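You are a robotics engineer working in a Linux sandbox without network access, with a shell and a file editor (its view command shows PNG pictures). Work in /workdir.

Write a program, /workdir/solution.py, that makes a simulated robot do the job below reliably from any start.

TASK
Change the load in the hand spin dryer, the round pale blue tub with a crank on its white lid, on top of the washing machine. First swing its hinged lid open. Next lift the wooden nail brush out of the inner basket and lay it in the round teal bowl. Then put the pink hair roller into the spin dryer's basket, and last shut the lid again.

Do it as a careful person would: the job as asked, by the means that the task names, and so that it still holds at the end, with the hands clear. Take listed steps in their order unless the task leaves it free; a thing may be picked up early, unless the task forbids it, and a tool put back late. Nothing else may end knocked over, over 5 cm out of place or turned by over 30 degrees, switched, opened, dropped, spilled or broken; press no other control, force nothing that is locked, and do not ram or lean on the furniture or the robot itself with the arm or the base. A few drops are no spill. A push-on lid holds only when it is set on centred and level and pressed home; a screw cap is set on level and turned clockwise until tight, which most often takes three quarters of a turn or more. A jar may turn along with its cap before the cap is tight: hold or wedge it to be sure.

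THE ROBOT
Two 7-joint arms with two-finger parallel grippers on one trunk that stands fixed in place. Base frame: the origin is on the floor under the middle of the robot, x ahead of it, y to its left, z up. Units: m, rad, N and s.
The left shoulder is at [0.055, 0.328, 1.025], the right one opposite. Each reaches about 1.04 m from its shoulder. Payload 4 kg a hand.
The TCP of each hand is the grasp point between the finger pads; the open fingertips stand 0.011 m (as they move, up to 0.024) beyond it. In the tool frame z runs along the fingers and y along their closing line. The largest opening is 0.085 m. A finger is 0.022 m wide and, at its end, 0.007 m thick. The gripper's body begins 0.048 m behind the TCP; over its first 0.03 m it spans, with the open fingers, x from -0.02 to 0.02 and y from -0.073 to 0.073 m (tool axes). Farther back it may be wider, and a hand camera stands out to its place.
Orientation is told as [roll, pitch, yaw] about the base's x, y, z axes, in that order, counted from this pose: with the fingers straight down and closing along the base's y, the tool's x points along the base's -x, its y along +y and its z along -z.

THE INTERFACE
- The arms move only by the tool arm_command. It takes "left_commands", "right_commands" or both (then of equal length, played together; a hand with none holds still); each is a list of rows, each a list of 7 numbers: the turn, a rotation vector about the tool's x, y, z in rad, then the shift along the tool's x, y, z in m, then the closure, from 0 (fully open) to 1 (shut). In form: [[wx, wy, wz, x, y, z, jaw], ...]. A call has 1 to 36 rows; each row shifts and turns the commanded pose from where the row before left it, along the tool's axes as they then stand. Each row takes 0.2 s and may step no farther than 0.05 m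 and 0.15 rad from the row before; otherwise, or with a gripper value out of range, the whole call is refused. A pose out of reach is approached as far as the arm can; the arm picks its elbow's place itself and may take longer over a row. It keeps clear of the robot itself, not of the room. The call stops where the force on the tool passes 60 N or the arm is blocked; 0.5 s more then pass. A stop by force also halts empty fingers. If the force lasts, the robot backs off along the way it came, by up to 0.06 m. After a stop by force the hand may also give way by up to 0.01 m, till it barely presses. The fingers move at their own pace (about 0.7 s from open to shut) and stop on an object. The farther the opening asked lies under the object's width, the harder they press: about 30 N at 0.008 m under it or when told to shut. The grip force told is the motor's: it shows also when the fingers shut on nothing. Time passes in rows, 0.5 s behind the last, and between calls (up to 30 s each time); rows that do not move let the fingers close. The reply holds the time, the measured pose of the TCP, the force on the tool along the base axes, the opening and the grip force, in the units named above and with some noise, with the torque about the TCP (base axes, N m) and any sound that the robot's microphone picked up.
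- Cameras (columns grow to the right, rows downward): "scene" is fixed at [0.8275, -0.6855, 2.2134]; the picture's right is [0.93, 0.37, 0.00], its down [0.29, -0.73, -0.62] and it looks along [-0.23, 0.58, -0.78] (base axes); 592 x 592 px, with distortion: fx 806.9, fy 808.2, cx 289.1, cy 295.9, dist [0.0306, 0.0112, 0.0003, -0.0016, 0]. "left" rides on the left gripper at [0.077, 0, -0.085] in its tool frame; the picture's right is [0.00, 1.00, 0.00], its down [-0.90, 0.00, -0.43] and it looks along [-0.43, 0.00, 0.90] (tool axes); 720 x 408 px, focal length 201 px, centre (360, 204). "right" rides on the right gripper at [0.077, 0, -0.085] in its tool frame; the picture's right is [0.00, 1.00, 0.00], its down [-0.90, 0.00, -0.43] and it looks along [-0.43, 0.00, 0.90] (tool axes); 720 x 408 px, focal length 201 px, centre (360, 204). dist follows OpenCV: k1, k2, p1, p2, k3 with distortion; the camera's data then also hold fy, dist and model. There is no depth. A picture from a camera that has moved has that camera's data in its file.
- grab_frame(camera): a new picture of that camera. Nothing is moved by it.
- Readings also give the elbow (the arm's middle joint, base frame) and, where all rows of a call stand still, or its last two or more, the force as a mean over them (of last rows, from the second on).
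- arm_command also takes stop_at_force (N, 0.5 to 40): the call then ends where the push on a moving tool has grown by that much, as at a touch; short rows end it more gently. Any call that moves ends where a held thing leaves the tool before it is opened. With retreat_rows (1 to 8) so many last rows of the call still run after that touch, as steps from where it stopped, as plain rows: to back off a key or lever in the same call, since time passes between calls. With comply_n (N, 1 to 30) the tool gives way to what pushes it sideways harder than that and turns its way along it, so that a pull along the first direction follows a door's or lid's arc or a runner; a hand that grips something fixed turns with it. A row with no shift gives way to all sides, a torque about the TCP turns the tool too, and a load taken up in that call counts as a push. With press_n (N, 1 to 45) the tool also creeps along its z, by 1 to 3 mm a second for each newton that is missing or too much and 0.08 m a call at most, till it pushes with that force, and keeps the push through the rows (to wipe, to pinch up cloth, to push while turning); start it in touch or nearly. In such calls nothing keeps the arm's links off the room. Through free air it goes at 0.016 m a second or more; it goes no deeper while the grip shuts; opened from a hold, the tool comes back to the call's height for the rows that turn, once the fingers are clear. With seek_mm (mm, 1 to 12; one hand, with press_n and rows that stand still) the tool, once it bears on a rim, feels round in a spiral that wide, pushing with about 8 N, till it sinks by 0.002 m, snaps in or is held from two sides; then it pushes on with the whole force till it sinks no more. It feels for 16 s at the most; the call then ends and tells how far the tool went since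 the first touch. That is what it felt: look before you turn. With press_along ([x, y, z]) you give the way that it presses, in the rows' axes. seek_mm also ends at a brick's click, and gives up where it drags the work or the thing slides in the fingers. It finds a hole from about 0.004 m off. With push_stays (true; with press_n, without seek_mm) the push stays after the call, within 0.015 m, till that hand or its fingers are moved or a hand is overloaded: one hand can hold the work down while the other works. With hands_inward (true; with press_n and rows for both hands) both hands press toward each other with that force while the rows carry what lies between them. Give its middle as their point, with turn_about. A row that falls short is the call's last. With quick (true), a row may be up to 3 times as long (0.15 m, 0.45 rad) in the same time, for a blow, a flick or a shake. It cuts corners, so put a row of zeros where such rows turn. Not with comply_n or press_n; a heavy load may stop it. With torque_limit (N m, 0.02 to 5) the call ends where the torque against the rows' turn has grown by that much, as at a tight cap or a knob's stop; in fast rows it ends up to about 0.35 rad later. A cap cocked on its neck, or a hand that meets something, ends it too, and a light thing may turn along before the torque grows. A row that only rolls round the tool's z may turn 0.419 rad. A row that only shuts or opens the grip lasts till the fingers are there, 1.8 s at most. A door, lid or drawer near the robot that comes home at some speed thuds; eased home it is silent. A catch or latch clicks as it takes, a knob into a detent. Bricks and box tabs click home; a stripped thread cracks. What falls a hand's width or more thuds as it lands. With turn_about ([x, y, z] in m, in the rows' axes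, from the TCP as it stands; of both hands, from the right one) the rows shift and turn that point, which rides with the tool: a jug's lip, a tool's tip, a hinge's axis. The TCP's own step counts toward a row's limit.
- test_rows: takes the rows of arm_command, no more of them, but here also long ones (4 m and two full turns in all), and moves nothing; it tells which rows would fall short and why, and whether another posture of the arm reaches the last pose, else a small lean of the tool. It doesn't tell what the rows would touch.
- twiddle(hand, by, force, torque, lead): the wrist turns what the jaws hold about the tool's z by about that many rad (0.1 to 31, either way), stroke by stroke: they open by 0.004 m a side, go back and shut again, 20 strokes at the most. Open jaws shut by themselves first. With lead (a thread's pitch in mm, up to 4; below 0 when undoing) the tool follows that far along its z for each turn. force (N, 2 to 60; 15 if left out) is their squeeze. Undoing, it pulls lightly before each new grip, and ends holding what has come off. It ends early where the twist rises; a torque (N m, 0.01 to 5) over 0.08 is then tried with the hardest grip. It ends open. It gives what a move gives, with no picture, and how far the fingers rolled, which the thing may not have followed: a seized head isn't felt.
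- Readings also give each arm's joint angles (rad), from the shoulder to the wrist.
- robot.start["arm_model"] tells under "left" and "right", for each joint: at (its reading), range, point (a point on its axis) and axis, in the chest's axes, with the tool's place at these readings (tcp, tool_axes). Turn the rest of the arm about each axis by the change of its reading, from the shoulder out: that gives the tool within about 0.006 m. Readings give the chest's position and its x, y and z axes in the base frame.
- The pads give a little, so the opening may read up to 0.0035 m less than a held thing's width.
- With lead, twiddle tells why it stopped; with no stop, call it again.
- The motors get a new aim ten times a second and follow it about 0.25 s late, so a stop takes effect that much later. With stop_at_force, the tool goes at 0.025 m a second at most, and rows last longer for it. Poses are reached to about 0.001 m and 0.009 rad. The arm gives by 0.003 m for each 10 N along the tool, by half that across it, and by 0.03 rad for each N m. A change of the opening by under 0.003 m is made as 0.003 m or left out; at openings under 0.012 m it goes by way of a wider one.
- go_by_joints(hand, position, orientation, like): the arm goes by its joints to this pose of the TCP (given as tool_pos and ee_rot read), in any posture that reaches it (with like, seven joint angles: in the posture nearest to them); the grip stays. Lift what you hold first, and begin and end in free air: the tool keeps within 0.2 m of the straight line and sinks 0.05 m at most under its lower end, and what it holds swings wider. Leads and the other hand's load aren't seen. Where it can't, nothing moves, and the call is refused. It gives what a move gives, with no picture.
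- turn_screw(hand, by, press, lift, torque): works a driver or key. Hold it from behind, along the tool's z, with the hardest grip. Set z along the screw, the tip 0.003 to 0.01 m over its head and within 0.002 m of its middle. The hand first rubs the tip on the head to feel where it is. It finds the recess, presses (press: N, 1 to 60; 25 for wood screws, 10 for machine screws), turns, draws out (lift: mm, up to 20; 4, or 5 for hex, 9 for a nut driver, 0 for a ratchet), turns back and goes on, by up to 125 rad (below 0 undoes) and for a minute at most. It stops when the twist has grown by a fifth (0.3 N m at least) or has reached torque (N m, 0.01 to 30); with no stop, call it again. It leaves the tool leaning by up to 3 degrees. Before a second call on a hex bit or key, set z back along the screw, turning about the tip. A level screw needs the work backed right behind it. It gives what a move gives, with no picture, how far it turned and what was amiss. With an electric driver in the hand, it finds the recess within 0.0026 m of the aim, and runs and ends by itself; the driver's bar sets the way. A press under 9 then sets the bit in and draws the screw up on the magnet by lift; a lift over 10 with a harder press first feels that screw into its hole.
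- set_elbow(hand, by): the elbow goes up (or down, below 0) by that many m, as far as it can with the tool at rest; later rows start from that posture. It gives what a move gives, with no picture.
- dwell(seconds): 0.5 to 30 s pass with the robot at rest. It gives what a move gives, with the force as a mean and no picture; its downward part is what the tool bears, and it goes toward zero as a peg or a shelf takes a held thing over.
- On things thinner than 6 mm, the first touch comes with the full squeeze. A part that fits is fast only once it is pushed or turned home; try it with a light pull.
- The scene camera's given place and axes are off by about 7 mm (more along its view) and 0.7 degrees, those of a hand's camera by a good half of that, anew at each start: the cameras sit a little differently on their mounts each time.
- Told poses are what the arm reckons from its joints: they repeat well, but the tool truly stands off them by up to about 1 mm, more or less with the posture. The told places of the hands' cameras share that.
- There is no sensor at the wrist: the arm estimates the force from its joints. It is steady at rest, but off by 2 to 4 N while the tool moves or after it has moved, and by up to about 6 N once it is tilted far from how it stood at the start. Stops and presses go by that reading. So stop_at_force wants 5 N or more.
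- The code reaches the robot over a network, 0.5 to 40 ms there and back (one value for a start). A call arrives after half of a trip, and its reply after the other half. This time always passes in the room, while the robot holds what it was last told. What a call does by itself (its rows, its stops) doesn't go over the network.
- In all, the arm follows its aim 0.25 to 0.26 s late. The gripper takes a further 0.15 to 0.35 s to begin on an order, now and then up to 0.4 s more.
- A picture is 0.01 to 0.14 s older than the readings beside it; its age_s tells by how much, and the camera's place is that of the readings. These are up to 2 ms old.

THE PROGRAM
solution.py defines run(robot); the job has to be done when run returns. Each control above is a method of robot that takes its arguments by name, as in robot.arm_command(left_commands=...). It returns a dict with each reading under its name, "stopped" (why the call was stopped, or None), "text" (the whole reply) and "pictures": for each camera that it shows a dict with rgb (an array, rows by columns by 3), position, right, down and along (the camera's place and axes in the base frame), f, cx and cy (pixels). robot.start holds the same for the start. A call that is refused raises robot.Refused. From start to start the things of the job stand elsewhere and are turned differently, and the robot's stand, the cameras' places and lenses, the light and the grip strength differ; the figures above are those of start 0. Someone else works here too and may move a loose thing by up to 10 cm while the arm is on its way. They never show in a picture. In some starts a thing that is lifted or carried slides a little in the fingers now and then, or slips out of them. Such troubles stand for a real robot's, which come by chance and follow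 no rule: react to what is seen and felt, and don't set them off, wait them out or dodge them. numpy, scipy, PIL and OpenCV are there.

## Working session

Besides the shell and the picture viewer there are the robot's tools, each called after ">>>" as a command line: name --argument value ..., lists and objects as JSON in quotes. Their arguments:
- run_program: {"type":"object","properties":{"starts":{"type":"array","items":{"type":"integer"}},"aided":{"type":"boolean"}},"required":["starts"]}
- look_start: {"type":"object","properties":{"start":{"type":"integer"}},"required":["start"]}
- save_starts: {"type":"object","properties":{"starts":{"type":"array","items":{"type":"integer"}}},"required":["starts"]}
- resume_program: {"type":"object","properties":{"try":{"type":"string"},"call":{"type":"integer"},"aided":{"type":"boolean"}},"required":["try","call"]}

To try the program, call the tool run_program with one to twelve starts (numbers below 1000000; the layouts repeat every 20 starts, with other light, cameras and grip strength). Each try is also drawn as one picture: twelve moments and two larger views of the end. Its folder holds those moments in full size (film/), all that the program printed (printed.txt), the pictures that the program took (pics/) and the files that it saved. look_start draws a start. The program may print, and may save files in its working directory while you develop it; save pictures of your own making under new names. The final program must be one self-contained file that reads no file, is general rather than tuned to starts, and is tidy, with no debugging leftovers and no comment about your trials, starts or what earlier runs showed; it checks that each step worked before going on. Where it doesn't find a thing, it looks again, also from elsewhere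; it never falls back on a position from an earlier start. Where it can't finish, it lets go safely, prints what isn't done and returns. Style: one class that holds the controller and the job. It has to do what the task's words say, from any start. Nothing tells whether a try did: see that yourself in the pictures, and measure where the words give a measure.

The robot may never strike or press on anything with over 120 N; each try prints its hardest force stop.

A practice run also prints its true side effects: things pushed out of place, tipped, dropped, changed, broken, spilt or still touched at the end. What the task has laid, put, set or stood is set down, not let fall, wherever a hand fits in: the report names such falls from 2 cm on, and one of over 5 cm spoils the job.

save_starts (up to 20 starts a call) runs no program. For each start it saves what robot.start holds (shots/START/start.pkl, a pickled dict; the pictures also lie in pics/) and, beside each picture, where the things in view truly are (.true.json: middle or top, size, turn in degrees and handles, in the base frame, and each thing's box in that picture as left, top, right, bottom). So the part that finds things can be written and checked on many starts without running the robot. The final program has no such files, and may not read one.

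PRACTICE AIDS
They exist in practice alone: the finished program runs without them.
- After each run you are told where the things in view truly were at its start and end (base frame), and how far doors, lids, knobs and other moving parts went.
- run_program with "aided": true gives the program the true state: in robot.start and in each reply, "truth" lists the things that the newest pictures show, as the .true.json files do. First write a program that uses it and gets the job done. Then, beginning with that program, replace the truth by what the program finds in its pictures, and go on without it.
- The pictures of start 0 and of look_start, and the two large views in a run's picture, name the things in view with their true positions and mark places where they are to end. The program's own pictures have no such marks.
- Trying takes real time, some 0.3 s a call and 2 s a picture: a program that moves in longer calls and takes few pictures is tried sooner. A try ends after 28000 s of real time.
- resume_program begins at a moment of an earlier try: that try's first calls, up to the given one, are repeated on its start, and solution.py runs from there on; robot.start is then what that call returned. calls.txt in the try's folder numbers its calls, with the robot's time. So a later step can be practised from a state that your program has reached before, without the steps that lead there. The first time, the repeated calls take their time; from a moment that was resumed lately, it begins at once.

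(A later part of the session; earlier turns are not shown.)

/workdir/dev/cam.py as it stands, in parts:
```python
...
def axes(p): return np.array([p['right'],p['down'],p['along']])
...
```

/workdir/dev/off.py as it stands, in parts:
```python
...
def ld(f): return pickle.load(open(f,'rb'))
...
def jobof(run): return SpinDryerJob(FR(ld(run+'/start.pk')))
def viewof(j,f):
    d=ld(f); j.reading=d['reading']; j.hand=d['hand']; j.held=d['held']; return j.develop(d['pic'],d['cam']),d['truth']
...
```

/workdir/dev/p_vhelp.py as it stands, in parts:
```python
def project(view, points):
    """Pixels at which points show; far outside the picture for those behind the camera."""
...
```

```bash
cd /workdir/dev && cat spy.py truthlib.py off.py t4.py mont.py
```

```text
import pickle, sys, contextlib, time, traceback
np.set_printoptions(precision=4, suppress=True, linewidth=200)
class Spy:
    def __init__(s, robot):
        s.r=robot; s.Refused=robot.Refused; s.T={}; s.n=0; s.calls=0; s.start=s.note(robot.start); s.job=None
        pickle.dump(robot.start,open('start.pk','wb'))
    def note(s,r):
        for x in r.get('truth') or []: s.T[x['name']]=x
        return r
    def who(s):
        return '/'.join(f.name for f in traceback.extract_stack() if hasattr(SpinDryerJob,f.name) and f.name not in('run','play','move','snap','transfer'))
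    def state(s):
        T=s.T; o=''
        if 'hand spin dryer lid' in T: d=true_dryer(T); o+=f" D{d[:3].round(3)} {T['hand spin dryer lid']['now']}"
        for k,n in(('nail brush','N'),('hair roller','R'),('mixing bowl','B')):
            if k in T: o+=f" {n}{T[k]['centre']}"+(f"t{T[k].get('tilt')}" if T[k].get('tilt') else '')
        return o.replace(', ',' ')
    def log(s,r,extra=''):
        h=s.job.hand; s.calls+=1; s.note(r)
        z=(Rotation.from_euler('xyz',r[h+'_ee_rot']).as_matrix()@FINGERS_DOWN)[:,2]
        print(f"#{s.calls} {r['clock']} {s.who()} {extra} p{np.round(r[h+'_tool_pos'],3)} lean{np.degrees(np.arccos(-z[2])):.0f} F{np.round(r[h+'_ft_force'])} w{r[h+'_grip_width']} g{r[h+'_gripper_force']} |q{np.round(r[h+'_joint angles'],1)} e{np.round(r[h+'_elbow'],2)}|{s.state()}",'STOP '+r['stopped'] if r['stopped'] else '',*[f'{k}={v}' for k,v in r.items() if 'sound' in k or 'hear' in k or 'micro' in k])
        return r
    def arm_command(s,**k): return s.log(s.r.arm_command(**k),f"n{len(k[s.job.hand+'_commands'])}")
    def go_by_joints(s,**k): return s.log(s.r.go_by_joints(**k))
    def dwell(s,**k): return s.log(s.r.dwell(**k))
    def grab_frame(s,camera):
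        r=s.note(s.r.grab_frame(camera=camera)); s.calls+=1; j=s.job; tag=s.who().replace('/look_at','').replace('/','-')
        pickle.dump(dict(pic=r['pictures'][camera],truth=dict(s.T),seen=[x['name'] for x in r.get('truth') or []],cam=camera,hand=j.hand,reading={k:v for k,v in j.reading.items() if k!='pictures'},held=j.held,dryer=j.dryer,bowl=j.bowl,loads=dict(j.loads)),open(f's{s.calls:03d}_{camera}_{tag}.pkl','wb'))
        return r
def run(robot):
    with open('log.txt','w',buffering=1) as f, contextlib.redirect_stdout(f):
        spy=Spy(robot); job=spy.job=SpinDryerJob(spy); t=time.process_time()
        def wrapm(name,after):
            fn=getattr(job,name)
            def g(*a,**k):
                r=fn(*a,**k)
                try: print('  =',name,after(r,*a))
                except KeyError: print('  =',name,'(no truth)',r if name.endswith('moved') else (job.dryer if 'dryer' in name else job.bowl if 'bowl' in name else [(k,v[0],v[1][:,0]) for k,v in job.loads.items()]))
                return r
            setattr(job,name,g)
        wrapm('find_dryer',lambda r,*a:('err',((job.dryer-true_dryer(spy.T))*[1e3,1e3,1e3,57.3,57.3]).round(1)))
        wrapm('find_bowl',lambda r,*a:('err',((job.bowl-true_bowl(spy.T))*1e3).round(1)))
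        wrapm('find_load',lambda r,k,*a:(k,'err',((job.loads[k][0]-true_load(spy.T,k)[0])*1e3).round(1),job.loads[k][1][:,0].round(2),true_load(spy.T,k)[1][:,0].round(2)))
        wrapm('plan_grasp',lambda r,k:(r[0]-job.loads[k][0],r[1][:,2].round(2),r[2],'gap',job.descent_clearance(r[0][None],r[1][None],r[2],k)))
        job.run(); print('cpu',time.process_time()-t)
    for l in open('log.txt'):
        if l.startswith(('Trying','Giving','The hand')): print(l.strip())
def true_dryer(T):
    L=T['hand spin dryer lid']; P=np.array(L['pivot']); H=np.array(L['handles'][0])
    yaw=np.arctan2(P[1]-H[1],P[0]-H[0]) if L['now']<60 else np.arctan2(-L['axis'][0],L['axis'][1])
    return np.array([P[0]-0.124*np.cos(yaw),P[1]-0.124*np.sin(yaw),P[2]-0.175,yaw,np.radians(L['now'])])
def true_bowl(T):
    b=T['mixing bowl']; return np.array([*b['centre'][:2],b['foot_top_z'][0]])
def true_load(T,kind):
    t=T[kind]; c=np.array(t['centre']); h=t['foot_top_z'][1]-t['foot_top_z'][0]
    if kind==ROLLER and h>0.055: return c,turn(ACROSS,-np.pi/2)
    return c+(0.0075*UP if kind==BRUSH else 0),turn(UP,np.radians(t['yaw']))
import pickle,glob,time,sys
from PIL import Image
exec(''.join(open(f'dev/{n}.py').read() for n in 'p_head p_vhelp p_motion p_vision p_job truthlib'.split()))
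np.set_printoptions(precision=3,suppress=True,linewidth=200)
def ld(f): return pickle.load(open(f,'rb'))
class FR:
    def __init__(s,st): s.start=st
def jobof(run): return SpinDryerJob(FR(ld(run+'/start.pk')))
def viewof(j,f):
    d=ld(f); j.reading=d['reading']; j.hand=d['hand']; j.held=d['held']; return j.develop(d['pic'],d['cam']),d['truth']
SC=np.array([1e3,1e3,1e3,57.3,57.3])
exec(open('dev/off.py').read())
for s in range(10):
    run_=f'runs/008_start{s}'; j=jobof(run_); fs=sorted(glob.glob(run_+'/s*find_dryer.pkl'))
    T=ld(fs[0])['truth']; t=time.time()
    vs=[j.develop(p,n) for n,p in j.robot.start['pictures'].items()]
    d=j.spot_dryer(vs); b=j.spot_bowl(vs)
    print(s,'rough',((d-true_dryer(T))*SC)[:2].round(),np.array([tub_likeness(v,d[None,:3])[0] for v in vs]).round(2),((b-true_bowl(T))*1e3)[:2].round(),np.array([bowl_likeness(v,b[None],.012)[0] for v in vs]).round(2),round(time.time()-t,1))
    j.dryer=d; o=''
    for i in (0,2,6,8):
        (a,T),(b,_)=viewof(j,fs[i]),viewof(j,fs[i+1]); t=time.time()
        j.dryer[4]=[0,0,93,0,93,0,50,0,0][i]*DEG
        st,sc=j.fit_dryer([a,b]); j.dryer=st.copy()
        o+='  '+' '.join('%4.1f'%x for x in (st-true_dryer(T))*SC)+' (%.2f) |'%sc
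    print(o,round(time.time()-t,1))
import sys,pickle,glob,numpy as np,cv2
from PIL import Image
out=sys.argv[1]; cols=int(sys.argv[2]); sc=float(sys.argv[3]); ims=[]
for f in sys.argv[4:]:
    a=pickle.load(open(f,'rb'))['pic']['rgb'] if f.endswith('pkl') else np.array(Image.open(f).convert('RGB'))
    a=cv2.resize(a,None,fx=sc,fy=sc,interpolation=cv2.INTER_CUBIC if sc>1 else cv2.INTER_AREA); cv2.putText(a,'/'.join(f.split('/')[-2:])[:-4],(3,12),0,0.42,(255,255,0),1); ims.append(a)
h=max(a.shape[0] for a in ims); w=max(a.shape[1] for a in ims)
M=np.zeros((h*((len(ims)+cols-1)//cols),w*cols,3),np.uint8)
for i,a in enumerate(ims): M[h*(i//cols):h*(i//cols)+a.shape[0],w*(i%cols):w*(i%cols)+a.shape[1]]=a
Image.fromarray(M).save(out)
```

```bash
cd /workdir; ls runs/008_start5; cat runs/008_start5/log.txt | cut -c1-220 | head -130; nproc
```

```text
calls.txt
film
film.png
log.txt
pics
printed.txt
s003_left_open_lid-find_dryer.pkl
s005_left_open_lid-find_dryer.pkl
s008_left_open_lid-dryer_moved.pkl
s014_left_open_lid-find_dryer.pkl
s016_left_open_lid-find_dryer.pkl
s018_left_find_bowl.pkl
s019_scene_find_load.pkl
s021_left_find_load.pkl
s023_left_find_load.pkl
s026_left_pick_up-load_moved.pkl
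s031_left_set_down-bowl_moved.pkl
s037_left_find_bowl.pkl
s038_scene_find_load.pkl
s040_left_find_load.pkl
s042_left_find_load.pkl
s044_left_find_bowl.pkl
s045_scene_find_load.pkl
s047_left_find_load.pkl
s049_left_find_load.pkl
s052_left_pick_up-load_moved.pkl
s057_left_set_down-dryer_moved.pkl
s063_left_find_bowl.pkl
s064_scene_find_load.pkl
s066_left_find_load.pkl
s068_left_find_load.pkl
s070_left_shut_lid-find_dryer.pkl
s072_left_shut_lid-find_dryer.pkl
s076_left_shut_lid-pull_lid_forward-dryer_moved.pkl
s087_left_shut_lid-find_dryer.pkl
s089_left_shut_lid-find_dryer.pkl
s096_left_shut_lid-find_dryer.pkl
s098_left_shut_lid-find_dryer.pkl
solution.py
start.pk
#1 8.2 choose_hand/take_posture  p[0.455 0.248 1.235] lean45 F[-1. -0. -2.] w0.0851 g0.1 |q[ 0.1 -0.3 -0.1  1.8 -0.   0.9  0. ] e[-0.07  0.34  1.43]| D[0.774 0.244 0.851] -0.0 R[0.645 0.08 0.883] B[0.574 -0.033 0.881] 
#2 11.1 open_lid/find_dryer/look_at/travel n11 p[0.717 0.245 1.152] lean35 F[-2. -1. -1.] w0.0851 g0.0 |q[ 0.1  0.4 -0.1  1.2  0.2  1.  -0.2] e[0.23 0.32 1.41]| D[0.774 0.244 0.851] -0.0 R[0.645 0.08 0.883] B[0.574 -0.03
#4 14.8 open_lid/find_dryer/look_at/travel n8 p[0.569 0.223 1.059] lean76 F[-1. -1. -0.] w0.0851 g0.0 |q[ 0.8  0.4  0.1  2.3  2.1  1.  -2.8] e[0.17 0.23 1.42]| D[0.774 0.244 0.851] -0.0 R[0.645 0.08 0.883] B[0.574 -0.033
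  = find_dryer ('err', array([0., 0., 0., 0., 0.]))
#6 16.6 open_lid/set_jaws n1 p[0.568 0.224 1.059] lean76 F[-1. -1. -1.] w0.0 g24.4 |q[ 0.8  0.4  0.1  2.3  2.1  1.  -2.8] e[0.17 0.23 1.42]| D[0.774 0.244 0.851] -0.0 R[0.645 0.08 0.883] B[0.574 -0.033 0.881] 
#7 17.8 open_lid/travel n3 p[0.584 0.226 1.009] lean75 F[-2. -2.  1.] w0.0 g24.6 |q[ 0.8  0.5  0.1  2.3  2.1  1.1 -2.9] e[0.22 0.19 1.39]| D[0.774 0.244 0.851] -0.0 R[0.645 0.08 0.883] B[0.574 -0.033 0.881] 
#9 20.4 open_lid n10 p[0.621 0.239 1.01 ] lean75 F[-3. -0. -0.] w0.0 g24.3 |q[ 0.7  0.5  0.1  2.2  2.2  1.  -2.9] e[0.23 0.2  1.38]| D[0.774 0.244 0.851] -0.0 R[0.645 0.08 0.883] B[0.574 -0.033 0.881] 
#10 27.5 open_lid n33 p[0.819 0.243 1.253] lean103 F[-3. -0. -0.] w0.0 g24.6 |q[ 0.1  0.6 -0.1  1.7  2.9  0.9 -2.9] e[0.28 0.32 1.38]| D[0.774 0.244 0.851] 77.4 R[0.645 0.08 0.883] B[0.574 -0.033 0.881] 
#11 30.9 open_lid n7 p[0.883 0.242 1.261] lean105 F[-2. -0.  0.] w0.0 g23.8 |q[-0.   0.7 -0.3  1.4  3.   0.9 -2.8] e[0.33 0.34 1.34]| D[0.774 0.244 0.851] 93.6 R[0.645 0.08 0.883] B[0.574 -0.033 0.881] 
#12 32.6 open_lid n6 p[0.748 0.245 1.225] lean105 F[0. 2. 2.] w0.0 g24.0 |q[-0.   0.5 -0.3  2.   3.   1.2 -2.9] e[0.27 0.34 1.39]| D[0.774 0.244 0.851] 93.6 R[0.645 0.08 0.883] B[0.574 -0.033 0.881] 
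#13 33.6 open_lid/find_dryer/look_at/travel n2 p[0.718 0.245 1.21 ] lean95 F[-1.  0.  1.] w0.0675 g0.1 |q[-0.   0.4 -0.3  2.   2.9  1.  -2.8] e[0.22 0.34 1.41]| D[0.774 0.244 0.851] 93.6 R[0.645 0.08 0.883] B[0.574 -0.03
#15 36.2 open_lid/find_dryer/look_at/travel n7 p[0.666 0.247 1.118] lean61 F[0. 0. 0.] w0.0851 g0.1 |q[ 0.3  0.2  0.1  2.   1.9  0.2 -2. ] e[0.14 0.31 1.44]| D[0.774 0.244 0.851] 93.6 R[0.645 0.08 0.883] B[0.574 -0.033 0
  = find_dryer ('err', array([0., 0., 0., 0., 0.]))
Done: open the lid.
#17 39.8 find_bowl/look_at/travel n12 p[ 0.547 -0.014  1.04 ] lean25 F[ 0. -0. -0.] w0.0851 g0.1 |q[ 0.2  0.5 -0.7  1.4  0.5  0.9 -0.4] e[0.25 0.3  1.4 ]| D[0.774 0.244 0.851] 93.6 N[0.774 0.244 0.907] R[0.645 0.08 0.883
  = find_bowl ('err', array([0., 0., 0.]))
#20 42.7 find_load/look_at/travel n11 p[0.674 0.201 1.073] lean50 F[-0. -2. -0.] w0.0851 g0.0 |q[ 0.5  0.4 -0.   1.6  1.   0.8 -1.6] e[0.21 0.25 1.41]| D[0.774 0.244 0.851] 93.6 N[0.774 0.244 0.907] R[0.645 0.08 0.883] B
#22 44.9 find_load/look_at/travel n7 p[0.741 0.248 1.065] lean25 F[ 0. -2.  1.] w0.0851 g0.1 |q[-0.2  0.7 -0.7  1.   0.6  1.1 -0.3] e[0.32 0.39 1.35]| D[0.774 0.244 0.851] 93.6 N[0.774 0.244 0.907] R[0.645 0.08 0.883] B[
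  = find_load ('nail brush', 'err', array([0., 0., 0.]), array([ 1.  , -0.02,  0.  ]), array([ 1.  , -0.02,  0.  ]))
  = plan_grasp (array([-0.0018,  0.    ,  0.0129]), array([ 0.14, -0.  , -0.99]), np.float64(0.064), 'gap', array([0.0145]))
#24 46.8 pick_up/set_jaws n1 p[0.741 0.248 1.064] lean25 F[-0. -2. -0.] w0.0645 g0.0 |q[-0.2  0.7 -0.7  1.   0.6  1.1 -0.3] e[0.32 0.39 1.35]| D[0.774 0.244 0.851] 93.6 N[0.774 0.244 0.907] R[0.645 0.08 0.883] B[0.574 -0
#25 48.3 pick_up/travel n4 p[0.772 0.244 0.987] lean9 F[-1.  0. -2.] w0.0645 g0.1 |q[ 0.   1.1 -0.6  0.4  0.6  1.6 -0.2] e[0.42 0.33 1.23]| D[0.774 0.244 0.851] 93.6 N[0.774 0.244 0.907] R[0.645 0.08 0.883] B[0.574 -0.03
#27 51.3 pick_up n12 p[0.772 0.244 0.927] lean8 F[-1.  0. -0.] w0.0645 g0.0 |q[-0.   1.1 -0.6  0.6  0.6  1.4 -0.3] e[0.43 0.34 1.23]| D[0.774 0.244 0.851] 93.6 N[0.774 0.244 0.907] R[0.645 0.08 0.883] B[0.574 -0.033 0.88
#28 52.6 pick_up/set_jaws n1 p[0.772 0.244 0.928] lean8 F[ 0.  0. -0.] w0.0381 g29.6 |q[-0.   1.1 -0.6  0.6  0.6  1.4 -0.3] e[0.43 0.34 1.23]| D[0.774 0.244 0.851] 93.6 N[0.774 0.244 0.907] R[0.645 0.08 0.883] B[0.574 -0
#29 56.0 pick_up/rise/shift n14 p[0.772 0.244 1.086] lean18 F[-0. -1. -3.] w0.0381 g29.5 |q[ 0.   0.9 -0.7  0.4  0.6  1.6 -0.2] e[0.39 0.34 1.28]| D[0.774 0.244 0.851] 93.6 N[0.777 0.244 1.066]t9 R[0.645 0.08 0.883] B[0.
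#30 60.4 set_down/travel n19 p[ 0.574 -0.032  0.982] lean2 F[-1.  0. -1.] w0.0381 g29.8 |q[ 0.4  0.9 -0.8  0.8  0.6  1.5 -0.3] e[0.37 0.22 1.29]| D[0.774 0.244 0.851] 93.6 N[0.574 -0.032 0.962]t6 R[0.645 0.08 0.883] B[0.
#32 63.7 set_down n13 p[ 0.573 -0.032  0.916] lean2 F[-1. -0. -0.] w0.0381 g29.7 |q[ 0.3  0.9 -0.7  1.   0.6  1.4 -0.3] e[0.38 0.22 1.27]| D[0.774 0.244 0.851] 93.6 N[0.573 -0.032 0.895]t6 R[0.645 0.08 0.883] B[0.574 -0.
#33 68.1 set_down n21 p[ 0.574 -0.033  0.895] lean2 F[-2. -1.  1.] w0.0381 g30.3 |q[ 0.3  1.  -0.7  1.   0.6  1.3 -0.3] e[0.39 0.22 1.27]| D[0.774 0.244 0.851] 93.6 N[0.574 -0.033 0.875]t6 R[0.645 0.08 0.883] B[0.574 -0.
#34 69.2 set_down/let_go/set_jaws n1 p[ 0.574 -0.033  0.895] lean2 F[-0. -1. -0.] w0.0519 g0.1 |q[ 0.3  1.  -0.7  1.   0.6  1.3 -0.3] e[0.39 0.22 1.27]| D[0.774 0.244 0.851] 93.6 N[0.574 -0.033 0.87] R[0.645 0.08 0.883] 
#35 71.3 set_down/let_go/rise/shift n7 p[ 0.574 -0.033  0.977] lean2 F[ 0. -2. -1.] w0.0519 g0.1 |q[ 0.4  0.9 -0.7  0.8  0.6  1.5 -0.3] e[0.37 0.22 1.29]| D[0.774 0.244 0.851] 93.6 N[0.574 -0.033 0.87] R[0.645 0.08 0.883
#36 72.9 find_bowl/look_at/travel n5 p[ 0.546 -0.014  1.04 ] lean26 F[-0. -1. -1.] w0.0847 g0.0 |q[ 0.1  0.5 -0.8  1.5  0.6  0.9 -0.4] e[0.26 0.32 1.39]| D[0.774 0.244 0.851] 93.6 N[0.574 -0.033 0.87] R[0.645 0.08 0.883]
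  = find_bowl ('err', array([0., 0., 0.]))
#39 75.5 find_load/look_at/travel n7 p[ 0.499 -0.027  0.964] lean50 F[-0. -2. -0.] w0.0847 g0.0 |q[ 1.2  0.5  0.3  2.   1.4  0.6 -2.1] e[0.13 0.15 1.4 ]| D[0.774 0.244 0.851] 93.6 N[0.574 -0.033 0.87] R[0.645 0.08 0.883]
#41 78.0 find_load/look_at/travel n7 p[ 0.547 -0.015  0.988] lean26 F[-1. -2. -2.] w0.0847 g0.1 |q[ 0.1  0.6 -0.8  1.6  0.6  0.8 -0.5] e[0.28 0.31 1.38]| D[0.774 0.244 0.851] 93.6 N[0.574 -0.033 0.87] R[0.645 0.08 0.883]
  = find_load ('nail brush', 'err', array([0., 0., 0.]), array([ 0.82, -0.57,  0.  ]), array([ 0.82, -0.57,  0.  ]))
Done: lay the nail brush in the bowl.
#43 79.3 find_bowl/look_at/travel n3 p[ 0.547 -0.014  1.042] lean26 F[-0. -1. -3.] w0.0847 g0.0 |q[ 0.1  0.5 -0.8  1.5  0.6  0.9 -0.4] e[0.26 0.31 1.39]| D[0.774 0.244 0.851] 93.6 N[0.574 -0.033 0.87] R[0.645 0.08 0.883]
  = find_bowl ('err', array([0., 0., 0.]))
#46 81.9 find_load/look_at/travel n9 p[0.569 0.07  0.97 ] lean51 F[-1. -1. -1.] w0.0847 g0.1 |q[ 1.   0.5  0.3  2.   1.4  0.6 -2.1] e[0.17 0.17 1.4 ]| D[0.774 0.244 0.851] 93.6 N[0.574 -0.033 0.87] R[0.645 0.08 0.883] B[
#48 84.3 find_load/look_at/travel n7 p[0.615 0.093 0.992] lean25 F[-2. -1. -1.] w0.0847 g0.3 |q[-0.1  0.6 -0.8  1.5  0.6  0.8 -0.5] e[0.28 0.35 1.38]| D[0.774 0.244 0.851] 93.6 N[0.574 -0.033 0.87] R[0.645 0.08 0.883] B[
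  = find_load ('hair roller', 'err', array([0., 0., 0.]), array([0., 0., 1.]), array([0., 0., 1.]))
  = plan_grasp (array([-0.0025,  0.0011,  0.0235]), array([ 0.32, -0.13, -0.94]), np.float64(0.055999999999999994), 'gap', array([0.0142]))
#50 86.9 pick_up/set_jaws n1 p[0.615 0.093 0.992] lean25 F[-3. -1. -0.] w0.0561 g0.1 |q[-0.1  0.6 -0.8  1.5  0.6  0.8 -0.5] e[0.28 0.35 1.38]| D[0.774 0.244 0.851] 93.6 N[0.574 -0.033 0.87] R[0.645 0.08 0.883] B[0.574 -0
#51 87.9 pick_up/travel n2 p[0.643 0.082 0.967] lean20 F[-1. -0. -2.] w0.0561 g0.0 |q[ 0.   0.7 -0.7  1.3  0.6  1.  -0.4] e[0.33 0.33 1.35]| D[0.774 0.244 0.851] 93.6 N[0.574 -0.033 0.87] R[0.645 0.08 0.883] B[0.574 -0.0
#53 91.0 pick_up n13 p[0.642 0.081 0.905] lean20 F[-3. -1. -1.] w0.0561 g0.0 |q[ 0.   0.8 -0.7  1.4  0.7  0.8 -0.5] e[0.35 0.33 1.33]| D[0.774 0.244 0.851] 93.6 N[0.574 -0.033 0.87] R[0.645 0.08 0.883] B[0.574 -0.033 0.8
#54 92.2 pick_up/set_jaws n1 p[0.642 0.081 0.906] lean20 F[-2. -1. -2.] w0.0317 g29.6 |q[ 0.   0.8 -0.7  1.4  0.7  0.8 -0.5] e[0.35 0.33 1.33]| D[0.774 0.244 0.851] 93.6 N[0.574 -0.033 0.87] R[0.645 0.08 0.883] B[0.574 -
#55 93.9 pick_up/rise/shift n6 p[0.642 0.081 0.976] lean20 F[ 0.  0. -2.] w0.0317 g29.7 |q[ 0.   0.7 -0.7  1.3  0.6  1.  -0.4] e[0.33 0.33 1.35]| D[0.774 0.244 0.851] 93.6 N[0.574 -0.033 0.87] R[0.645 0.079 0.953] B[0.57
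#56 98.3 set_down/travel n19 p[0.787 0.242 1.107] lean22 F[-1. -1. -1.] w0.0317 g30.1 |q[ 0.   0.9 -0.6  0.4  0.6  1.5 -0.1] e[0.39 0.33 1.29]| D[0.774 0.244 0.851] 93.6 N[0.574 -0.033 0.87] R[0.791 0.242 1.084]t2 B[0.57
#58 104.5 set_down n28 p[0.784 0.242 0.967] lean20 F[-1.  0.  0.] w0.0317 g30.5 |q[-0.1  0.9 -0.6  0.9  0.6  1.1 -0.3] e[0.39 0.37 1.28]| D[0.774 0.244 0.851] 93.6 N[0.574 -0.033 0.87] R[0.787 0.242 0.944] B[0.574 -0.033
#59 108.8 set_down n21 p[0.786 0.242 0.948] lean20 F[ 0. -2.  1.] w0.0317 g30.4 |q[-0.1  0.9 -0.6  0.9  0.6  1.1 -0.3] e[0.39 0.37 1.28]| D[0.774 0.244 0.851] 93.6 N[0.574 -0.033 0.87] R[0.789 0.242 0.925] B[0.574 -0.033
#60 109.9 set_down/let_go/set_jaws n1 p[0.786 0.242 0.948] lean20 F[ 0. -2.  1.] w0.0451 g0.1 |q[-0.1  0.9 -0.6  0.9  0.6  1.1 -0.3] e[0.39 0.37 1.28]| D[0.774 0.244 0.851] 93.6 N[0.574 -0.033 0.87] R[0.789 0.242 0.925] 
#61 112.8 set_down/let_go/rise/shift n12 p[0.786 0.241 1.085] lean20 F[-2. -0. -3.] w0.0451 g0.1 |q[ 0.   0.9 -0.6  0.4  0.5  1.5 -0.1] e[0.39 0.33 1.28]| D[0.774 0.244 0.851] 93.6 N[0.574 -0.033 0.87] R[0.789 0.242 0.92
#62 118.0 find_bowl/look_at/travel n20 p[ 0.546 -0.014  1.041] lean25 F[-1. -1. -2.] w0.0851 g0.0 |q[ 0.1  0.5 -0.8  1.5  0.6  0.9 -0.4] e[0.27 0.32 1.39]| D[0.774 0.244 0.851] 93.6 N[0.574 -0.033 0.87] R[0.789 0.242 0.9
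  = find_bowl ('err', array([0., 0., 0.]))
#65 121.2 find_load/look_at/travel n12 p[0.687 0.199 1.084] lean51 F[-0. -2. -1.] w0.0851 g0.0 |q[ 0.3  0.5 -0.2  1.5  1.1  0.9 -1.6] e[0.23 0.27 1.4 ]| D[0.774 0.244 0.851] 93.6 N[0.574 -0.033 0.87] R[0.789 0.242 0.925]
#67 124.0 find_load/look_at/travel n10 p[0.756 0.246 1.035] lean25 F[ 1. -2. -1.] w0.0851 g0.0 |q[-0.2  0.7 -0.7  1.   0.6  1.1 -0.3] e[0.34 0.38 1.34]| D[0.774 0.244 0.851] 93.6 N[0.574 -0.033 0.87] R[0.789 0.242 0.925]
  = find_load ('hair roller', 'err', array([0., 0., 0.]), array([0., 0., 1.]), array([0., 0., 1.]))
Done: put the hair roller into the basket.
#69 128.4 shut_lid/find_dryer/look_at/travel n13 p[0.717 0.245 1.211] lean96 F[-1.  0.  1.] w0.0851 g0.0 |q[ 1.1  0.7  1.4  2.1  0.1 -0.9 -0.8] e[0.2  0.08 1.33]| D[0.774 0.244 0.851] 93.6 N[0.574 -0.033 0.87] R[0.789 0.
#71 130.8 shut_lid/find_dryer/look_at/travel n7 p[0.667 0.247 1.117] lean61 F[-2. -0. -1.] w0.0851 g0.0 |q[ 0.9  0.2  0.9  2.   0.8 -0.1 -1. ] e[0.13 0.25 1.43]| D[0.774 0.244 0.851] 93.6 N[0.574 -0.033 0.87] R[0.789 0.2
  = find_dryer ('err', array([0., 0., 0., 0., 0.]))
#73 132.0 shut_lid/pull_lid_forward/set_jaws n1 p[0.667 0.247 1.117] lean61 F[-2. -0. -0.] w0.0724 g0.1 |q[ 0.9  0.2  0.9  2.   0.8 -0.1 -1. ] e[0.13 0.25 1.43]| D[0.774 0.244 0.851] 93.6 N[0.574 -0.033 0.87] R[0.789 0.2
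#74 134.4 shut_lid/pull_lid_forward/travel n8 p[0.773 0.244 1.242] lean105 F[-2.  1.  1.] w0.0724 g0.1 |q[ 1.   0.9  1.3  1.9 -0.  -1.  -0.9] e[0.25 0.06 1.28]| D[0.774 0.244 0.851] 93.6 N[0.574 -0.033 0.87] R[0.789 0.24
#75 135.8 shut_lid/pull_lid_forward n4 p[0.861 0.243 1.265] lean105 F[-1.  1.  0.] w0.0724 g0.0 |q[ 0.8  1.   1.3  1.6 -0.  -0.8 -0.9] e[0.31 0.08 1.26]| D[0.774 0.244 0.851] 93.6 N[0.574 -0.033 0.87] R[0.789 0.242 0.925
#77 138.3 shut_lid/pull_lid_forward n10 p[0.908 0.242 1.278] lean105 F[-2.  2.  2.] w0.0724 g0.0 |q[ 0.7  1.   1.2  1.4 -0.  -0.7 -0.9] e[0.33 0.1  1.25]| D[0.774 0.244 0.851] 93.6 N[0.574 -0.033 0.87] R[0.789 0.242 0.92
#78 139.9 shut_lid/pull_lid_forward/set_jaws n1 p[0.908 0.242 1.278] lean105 F[-1.  2.  1.] w0.0499 g20.9 |q[ 0.7  1.   1.2  1.4 -0.  -0.7 -0.9] e[0.33 0.1  1.25]| D[0.774 0.244 0.851] 93.6 N[0.574 -0.033 0.87] R[0.789 0
#79 142.2 shut_lid/pull_lid_forward n9 p[0.812 0.243 1.27 ] lean105 F[-1.  0.  3.] w0.0499 g20.7 |q[ 0.9  0.9  1.3  1.7 -0.  -0.9 -0.9] e[0.27 0.07 1.28]| D[0.774 0.244 0.851] 72.2 N[0.574 -0.033 0.87] R[0.789 0.242 0.92
#80 143.3 shut_lid/pull_lid_forward/set_jaws n1 p[0.812 0.244 1.268] lean105 F[-1.  0.  2.] w0.0625 g0.0 |q[ 0.9  0.9  1.3  1.7  0.  -0.8 -0.9] e[0.27 0.08 1.29]| D[0.774 0.244 0.851] 72.1 N[0.574 -0.033 0.87] R[0.789 0.
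#81 145.2 shut_lid/pull_lid_forward/set_jaws n1 p[0.812 0.244 1.269] lean105 F[-4. -2.  2.] w0.0499 g18.1 |q[ 0.9  0.9  1.3  1.7  0.  -0.8 -0.9] e[0.27 0.08 1.29]| D[0.775 0.243 0.851] 72.3 N[0.574 -0.033 0.87] R[0.789 0
#82 147.5 shut_lid/pull_lid_forward n9 p[0.725 0.245 1.223] lean106 F[-3. -2.  5.] w0.0499 g18.3 |q[ 1.   0.9  1.4  2.1 -0.1 -1.1 -0.9] e[0.24 0.05 1.28]| D[0.775 0.244 0.851] 49.4 N[0.574 -0.033 0.87] R[0.789 0.242 0.92
#83 149.0 shut_lid/pull_lid_forward/set_jaws n1 p[0.726 0.246 1.223] lean106 F[-1.  2.  1.] w0.0627 g0.1 |q[ 1.   0.9  1.4  2.1 -0.1 -1.1 -0.9] e[0.24 0.05 1.28]| D[0.775 0.244 0.851] 49.3 N[0.574 -0.033 0.87] R[0.789 0.
#84 150.0 shut_lid/pull_lid_forward/set_jaws n1 p[0.726 0.246 1.223] lean106 F[-1.  2.  1.] w0.0728 g0.1 |q[ 1.   0.9  1.4  2.1 -0.1 -1.1 -0.8] e[0.24 0.05 1.28]| D[0.775 0.244 0.851] 49.3 N[0.574 -0.033 0.87] R[0.789 0.
#85 151.3 shut_lid/pull_lid_forward n4 p[0.649 0.247 1.201] lean105 F[-1.  1.  2.] w0.0724 g0.1 |q[ 1.1  0.9  1.4  2.3 -0.1 -1.3 -0.8] e[0.2  0.04 1.3 ]| D[0.775 0.244 0.851] 49.3 N[0.574 -0.033 0.87] R[0.789 0.242 0.925
#86 152.3 shut_lid/find_dryer/look_at/travel n2 p[0.61  0.247 1.173] lean96 F[-2. -0.  1.] w0.0851 g0.0 |q[ 1.3  0.7  1.5  2.4  0.1 -1.1 -0.8] e[0.14 0.06 1.34]| D[0.775 0.244 0.851] 49.3 N[0.574 -0.033 0.87] R[0.789 0.2
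#88 154.7 shut_lid/find_dryer/look_at/travel n7 p[0.668 0.247 1.119] lean61 F[-1. -1. -1.] w0.0851 g0.1 |q[ 0.9  0.2  0.8  2.   0.8 -0.  -1. ] e[0.13 0.26 1.43]| D[0.775 0.244 0.851] 49.3 N[0.574 -0.033 0.87] R[0.789 0.2
  = find_dryer ('err', array([0., 0., 0., 0., 0.]))
#90 157.0 shut_lid/set_jaws n1 p[0.669 0.246 1.118] lean60 F[-2. -0. -1.] w0.0 g24.1 |q[ 0.9  0.2  0.8  2.   0.8 -0.  -1. ] e[0.13 0.26 1.43]| D[0.775 0.244 0.851] 49.3 N[0.574 -0.033 0.87] R[0.789 0.242 0.925] B[0.574 -
#91 162.0 shut_lid/travel n22 p[0.732 0.246 1.289] lean55 F[-0.  0. -0.] w0.0 g24.4 |q[ 0.5  0.3  0.5  1.2 -0.1  0.7 -0.1] e[0.17 0.28 1.43]| D[0.775 0.244 0.851] 49.3 N[0.574 -0.033 0.87] R[0.789 0.242 0.925] B[0.574 -0
#92 167.5 shut_lid n24 p[0.649 0.246 1.071] lean55 F[-0. -0.  1.] w0.0 g24.2 |q[ 0.8  0.2  0.7  2.   0.2 -0.  -0.4] e[0.14 0.26 1.43]| D[0.775 0.244 0.851] -0.0 N[0.574 -0.033 0.87] R[0.789 0.242 0.925] B[0.574 -0.033 0.
#93 170.4 shut_lid n17 p[0.649 0.246 1.058] lean55 F[-2.  0.  2.] w0.0 g19.7 |q[ 0.8  0.3  0.7  2.   0.2 -0.1 -0.4] e[0.15 0.26 1.43]| D[0.775 0.244 0.851] -0.0 N[0.574 -0.033 0.87] R[0.789 0.242 0.925] B[0.574 -0.033 0.
#94 171.7 shut_lid/shift n3 p[0.63  0.246 1.108] lean55 F[-0. -1.  0.] w0.0 g24.1 |q[ 1.   0.2  0.9  2.   0.3  0.1 -0.4] e[0.1  0.28 1.44]| D[0.775 0.244 0.851] -0.0 N[0.574 -0.033 0.87] R[0.789 0.242 0.925] B[0.574 -0.0
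#95 174.1 shut_lid/find_dryer/look_at/travel n8 p[0.718 0.244 1.154] lean35 F[-2. -1. -1.] w0.0851 g0.1 |q[ 0.5  0.4  0.6  1.2 -0.3  1.   0. ] e[0.22 0.24 1.4 ]| D[0.775 0.244 0.851] -0.0 N[0.574 -0.033 0.87] R[0.789 0.2
#97 176.4 shut_lid/find_dryer/look_at/travel n8 p[0.569 0.225 1.058] lean76 F[-0. -0. -0.] w0.0851 g0.1 |q[ 1.6  0.8  1.5  2.4 -0.3 -0.4 -0.6] e[0.05 0.02 1.31]| D[0.775 0.244 0.851] -0.0 N[0.574 -0.033 0.87] R[0.789 0.2
  = find_dryer ('err', array([0., 0., 0., 0., 0.]))
Done: shut the lid.
#99 178.9 withdraw/travel n9 p[0.456 0.248 1.234] lean45 F[-2. -0. -1.] w0.0851 g0.1 |q[ 2.8  0.4  2.9  1.8 -0.3  0.9  0.3] e[-0.07  0.26  1.42]| D[0.775 0.244 0.851] -0.0 N[0.574 -0.033 0.87] R[0.789 0.242 0.925] B[0.57
cpu 5.0042632
2
```

```bash
cd /workdir && python dev/mont.py dev/m.png 3 0.9 $(ls runs/008_start5/s*_left_*.pkl | head -15) && echo ok
```

```text
ok
```

View /workdir/dev/m.png

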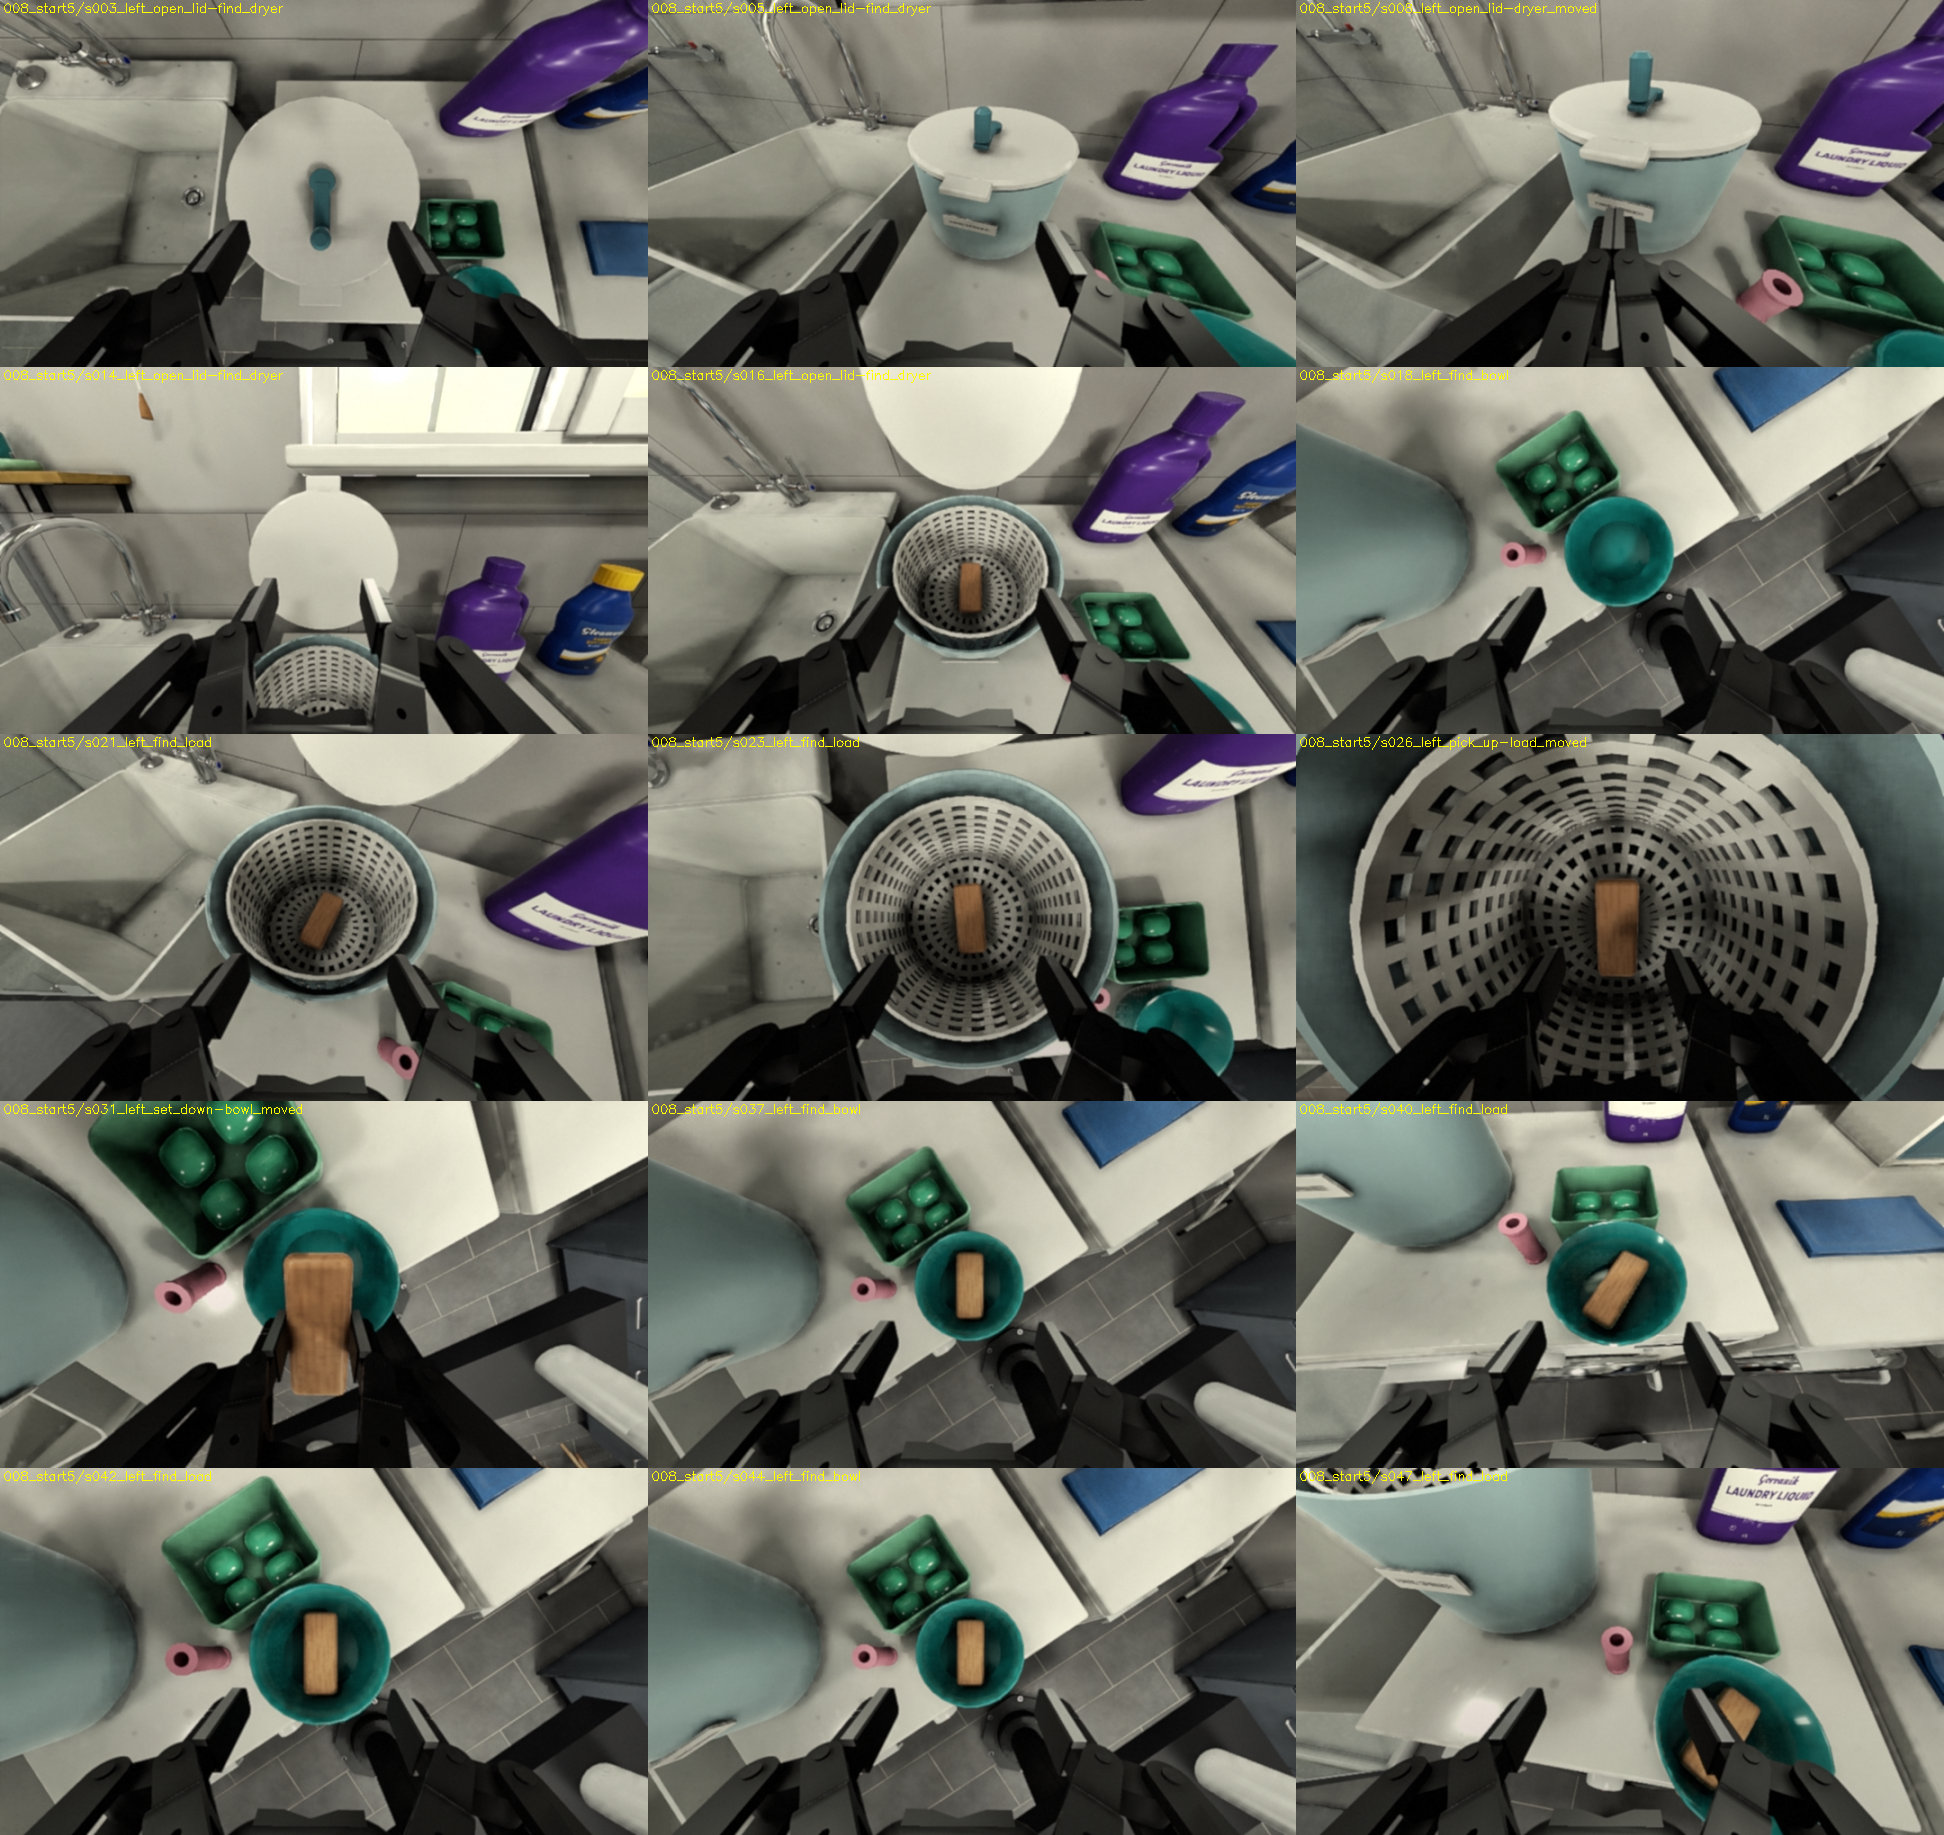

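```bash
cd /workdir && cat > dev/t5.py <<'E'
exec(open('dev/off.py').read())
ims=[]
for s in range(10):
    run_=f'runs/008_start{s}'; j=jobof(run_); fs=sorted(glob.glob(run_+'/s*_[lr]*_*.pkl'))
    A=[]
    for f in fs:
        d=ld(f)
        if d['cam']!='scene' and d['reading'][d['cam']+'_grip_width']>0.0845: A.append(d['pic']['rgb']); D=d;F=f
    p=D['pic']; v,_=viewof(j,F); place,axes=j.pose
    print(s,D['cam'],len(A),{k:p[k] for k in p if k not in('rgb','position','right','down','along')},((v['eye']-place)@axes*1e3).round(1),(v['axes']@axes).round(3).tolist())
    m=np.mean(A,0); m=np.uint8(255*(m/255)**0.6)
    k=4; x0,y0=240,220
    c=cv2.resize(m[y0:y0+110,x0:x0+240],None,fx=k,fy=k,interpolation=cv2.INTER_CUBIC)
    for sg in(-1,1):
        P=np.array([(0.011,0.0495,-0.025),(0.011,0.0495,0.011),(0.011,0.0425,0.011),(-0.011,0.0425,0.011),(-0.011,0.0425,-0.025)])*[1,sg,1]
        px=(project(v,place+P@axes.T)-[x0,y0]+0.5)*k-0.5
        cv2.polylines(c,[np.int32(px.round())],False,(255,0,0),1)
    ims.append(c)
Image.fromarray(np.vstack([np.hstack(ims[i:i+2]) for i in range(0,10,2)])).save('dev/m.png')
E
python dev/t5.py
```

```text
0 left 21 {'f': 201.0, 'cx': 360.0, 'cy': 204.0, 'age_s': 0.096} [ 76.7  -1.2 -84.2] [[-0.001, 1.0, 0.0], [-0.902, -0.001, -0.431], [-0.431, -0.0, 0.902]]
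1 left 22 {'f': 201.0, 'cx': 360.0, 'cy': 204.0, 'age_s': 0.126} [ 76.8  -0.7 -84.5] [[0.001, 1.0, 0.0], [-0.902, 0.001, -0.432], [-0.432, 0.0, 0.902]]
2 right 24 {'f': 201.0, 'cx': 360.0, 'cy': 204.0, 'age_s': 0.05} [ 76.6  -0.1 -83.8] [[-0.0, 1.0, 0.001], [-0.902, 0.0, -0.432], [-0.432, -0.001, 0.902]]
3 left 22 {'f': 201.0, 'cx': 360.0, 'cy': 204.0, 'age_s': 0.035} [ 76.8  -1.  -84.3] [[0.0, 1.0, 0.001], [-0.902, 0.001, -0.431], [-0.431, -0.0, 0.902]]
4 left 22 {'f': 201.0, 'cx': 360.0, 'cy': 204.0, 'age_s': 0.053} [ 77.   -0.8 -84.2] [[-0.001, 1.0, -0.001], [-0.903, -0.001, -0.43], [-0.43, 0.0, 0.903]]
5 left 21 {'f': 201.0, 'cx': 360.0, 'cy': 204.0, 'age_s': 0.113} [ 76.9  -0.6 -84.5] [[-0.001, 1.0, -0.0], [-0.903, -0.001, -0.431], [-0.431, -0.0, 0.903]]
6 left 22 {'f': 201.0, 'cx': 360.0, 'cy': 204.0, 'age_s': 0.049} [ 77.1  -0.8 -84.5] [[0.001, 1.0, 0.002], [-0.903, 0.001, -0.43], [-0.43, -0.001, 0.903]]
7 left 22 {'f': 201.0, 'cx': 360.0, 'cy': 204.0, 'age_s': 0.048} [ 76.7  -1.1 -84.1] [[0.001, 1.0, -0.0], [-0.902, 0.001, -0.431], [-0.431, 0.001, 0.902]]
8 left 22 {'f': 201.0, 'cx': 360.0, 'cy': 204.0, 'age_s': 0.039} [ 76.8  -0.5 -84.3] [[0.001, 1.0, -0.001], [-0.903, 0.001, -0.431], [-0.43, 0.001, 0.903]]
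9 left 21 {'f': 201.0, 'cx': 360.0, 'cy': 204.0, 'age_s': 0.029} [ 76.8  -0.7 -84.4] [[-0.0, 1.0, -0.002], [-0.902, -0.001, -0.432], [-0.432, 0.001, 0.902]]
```

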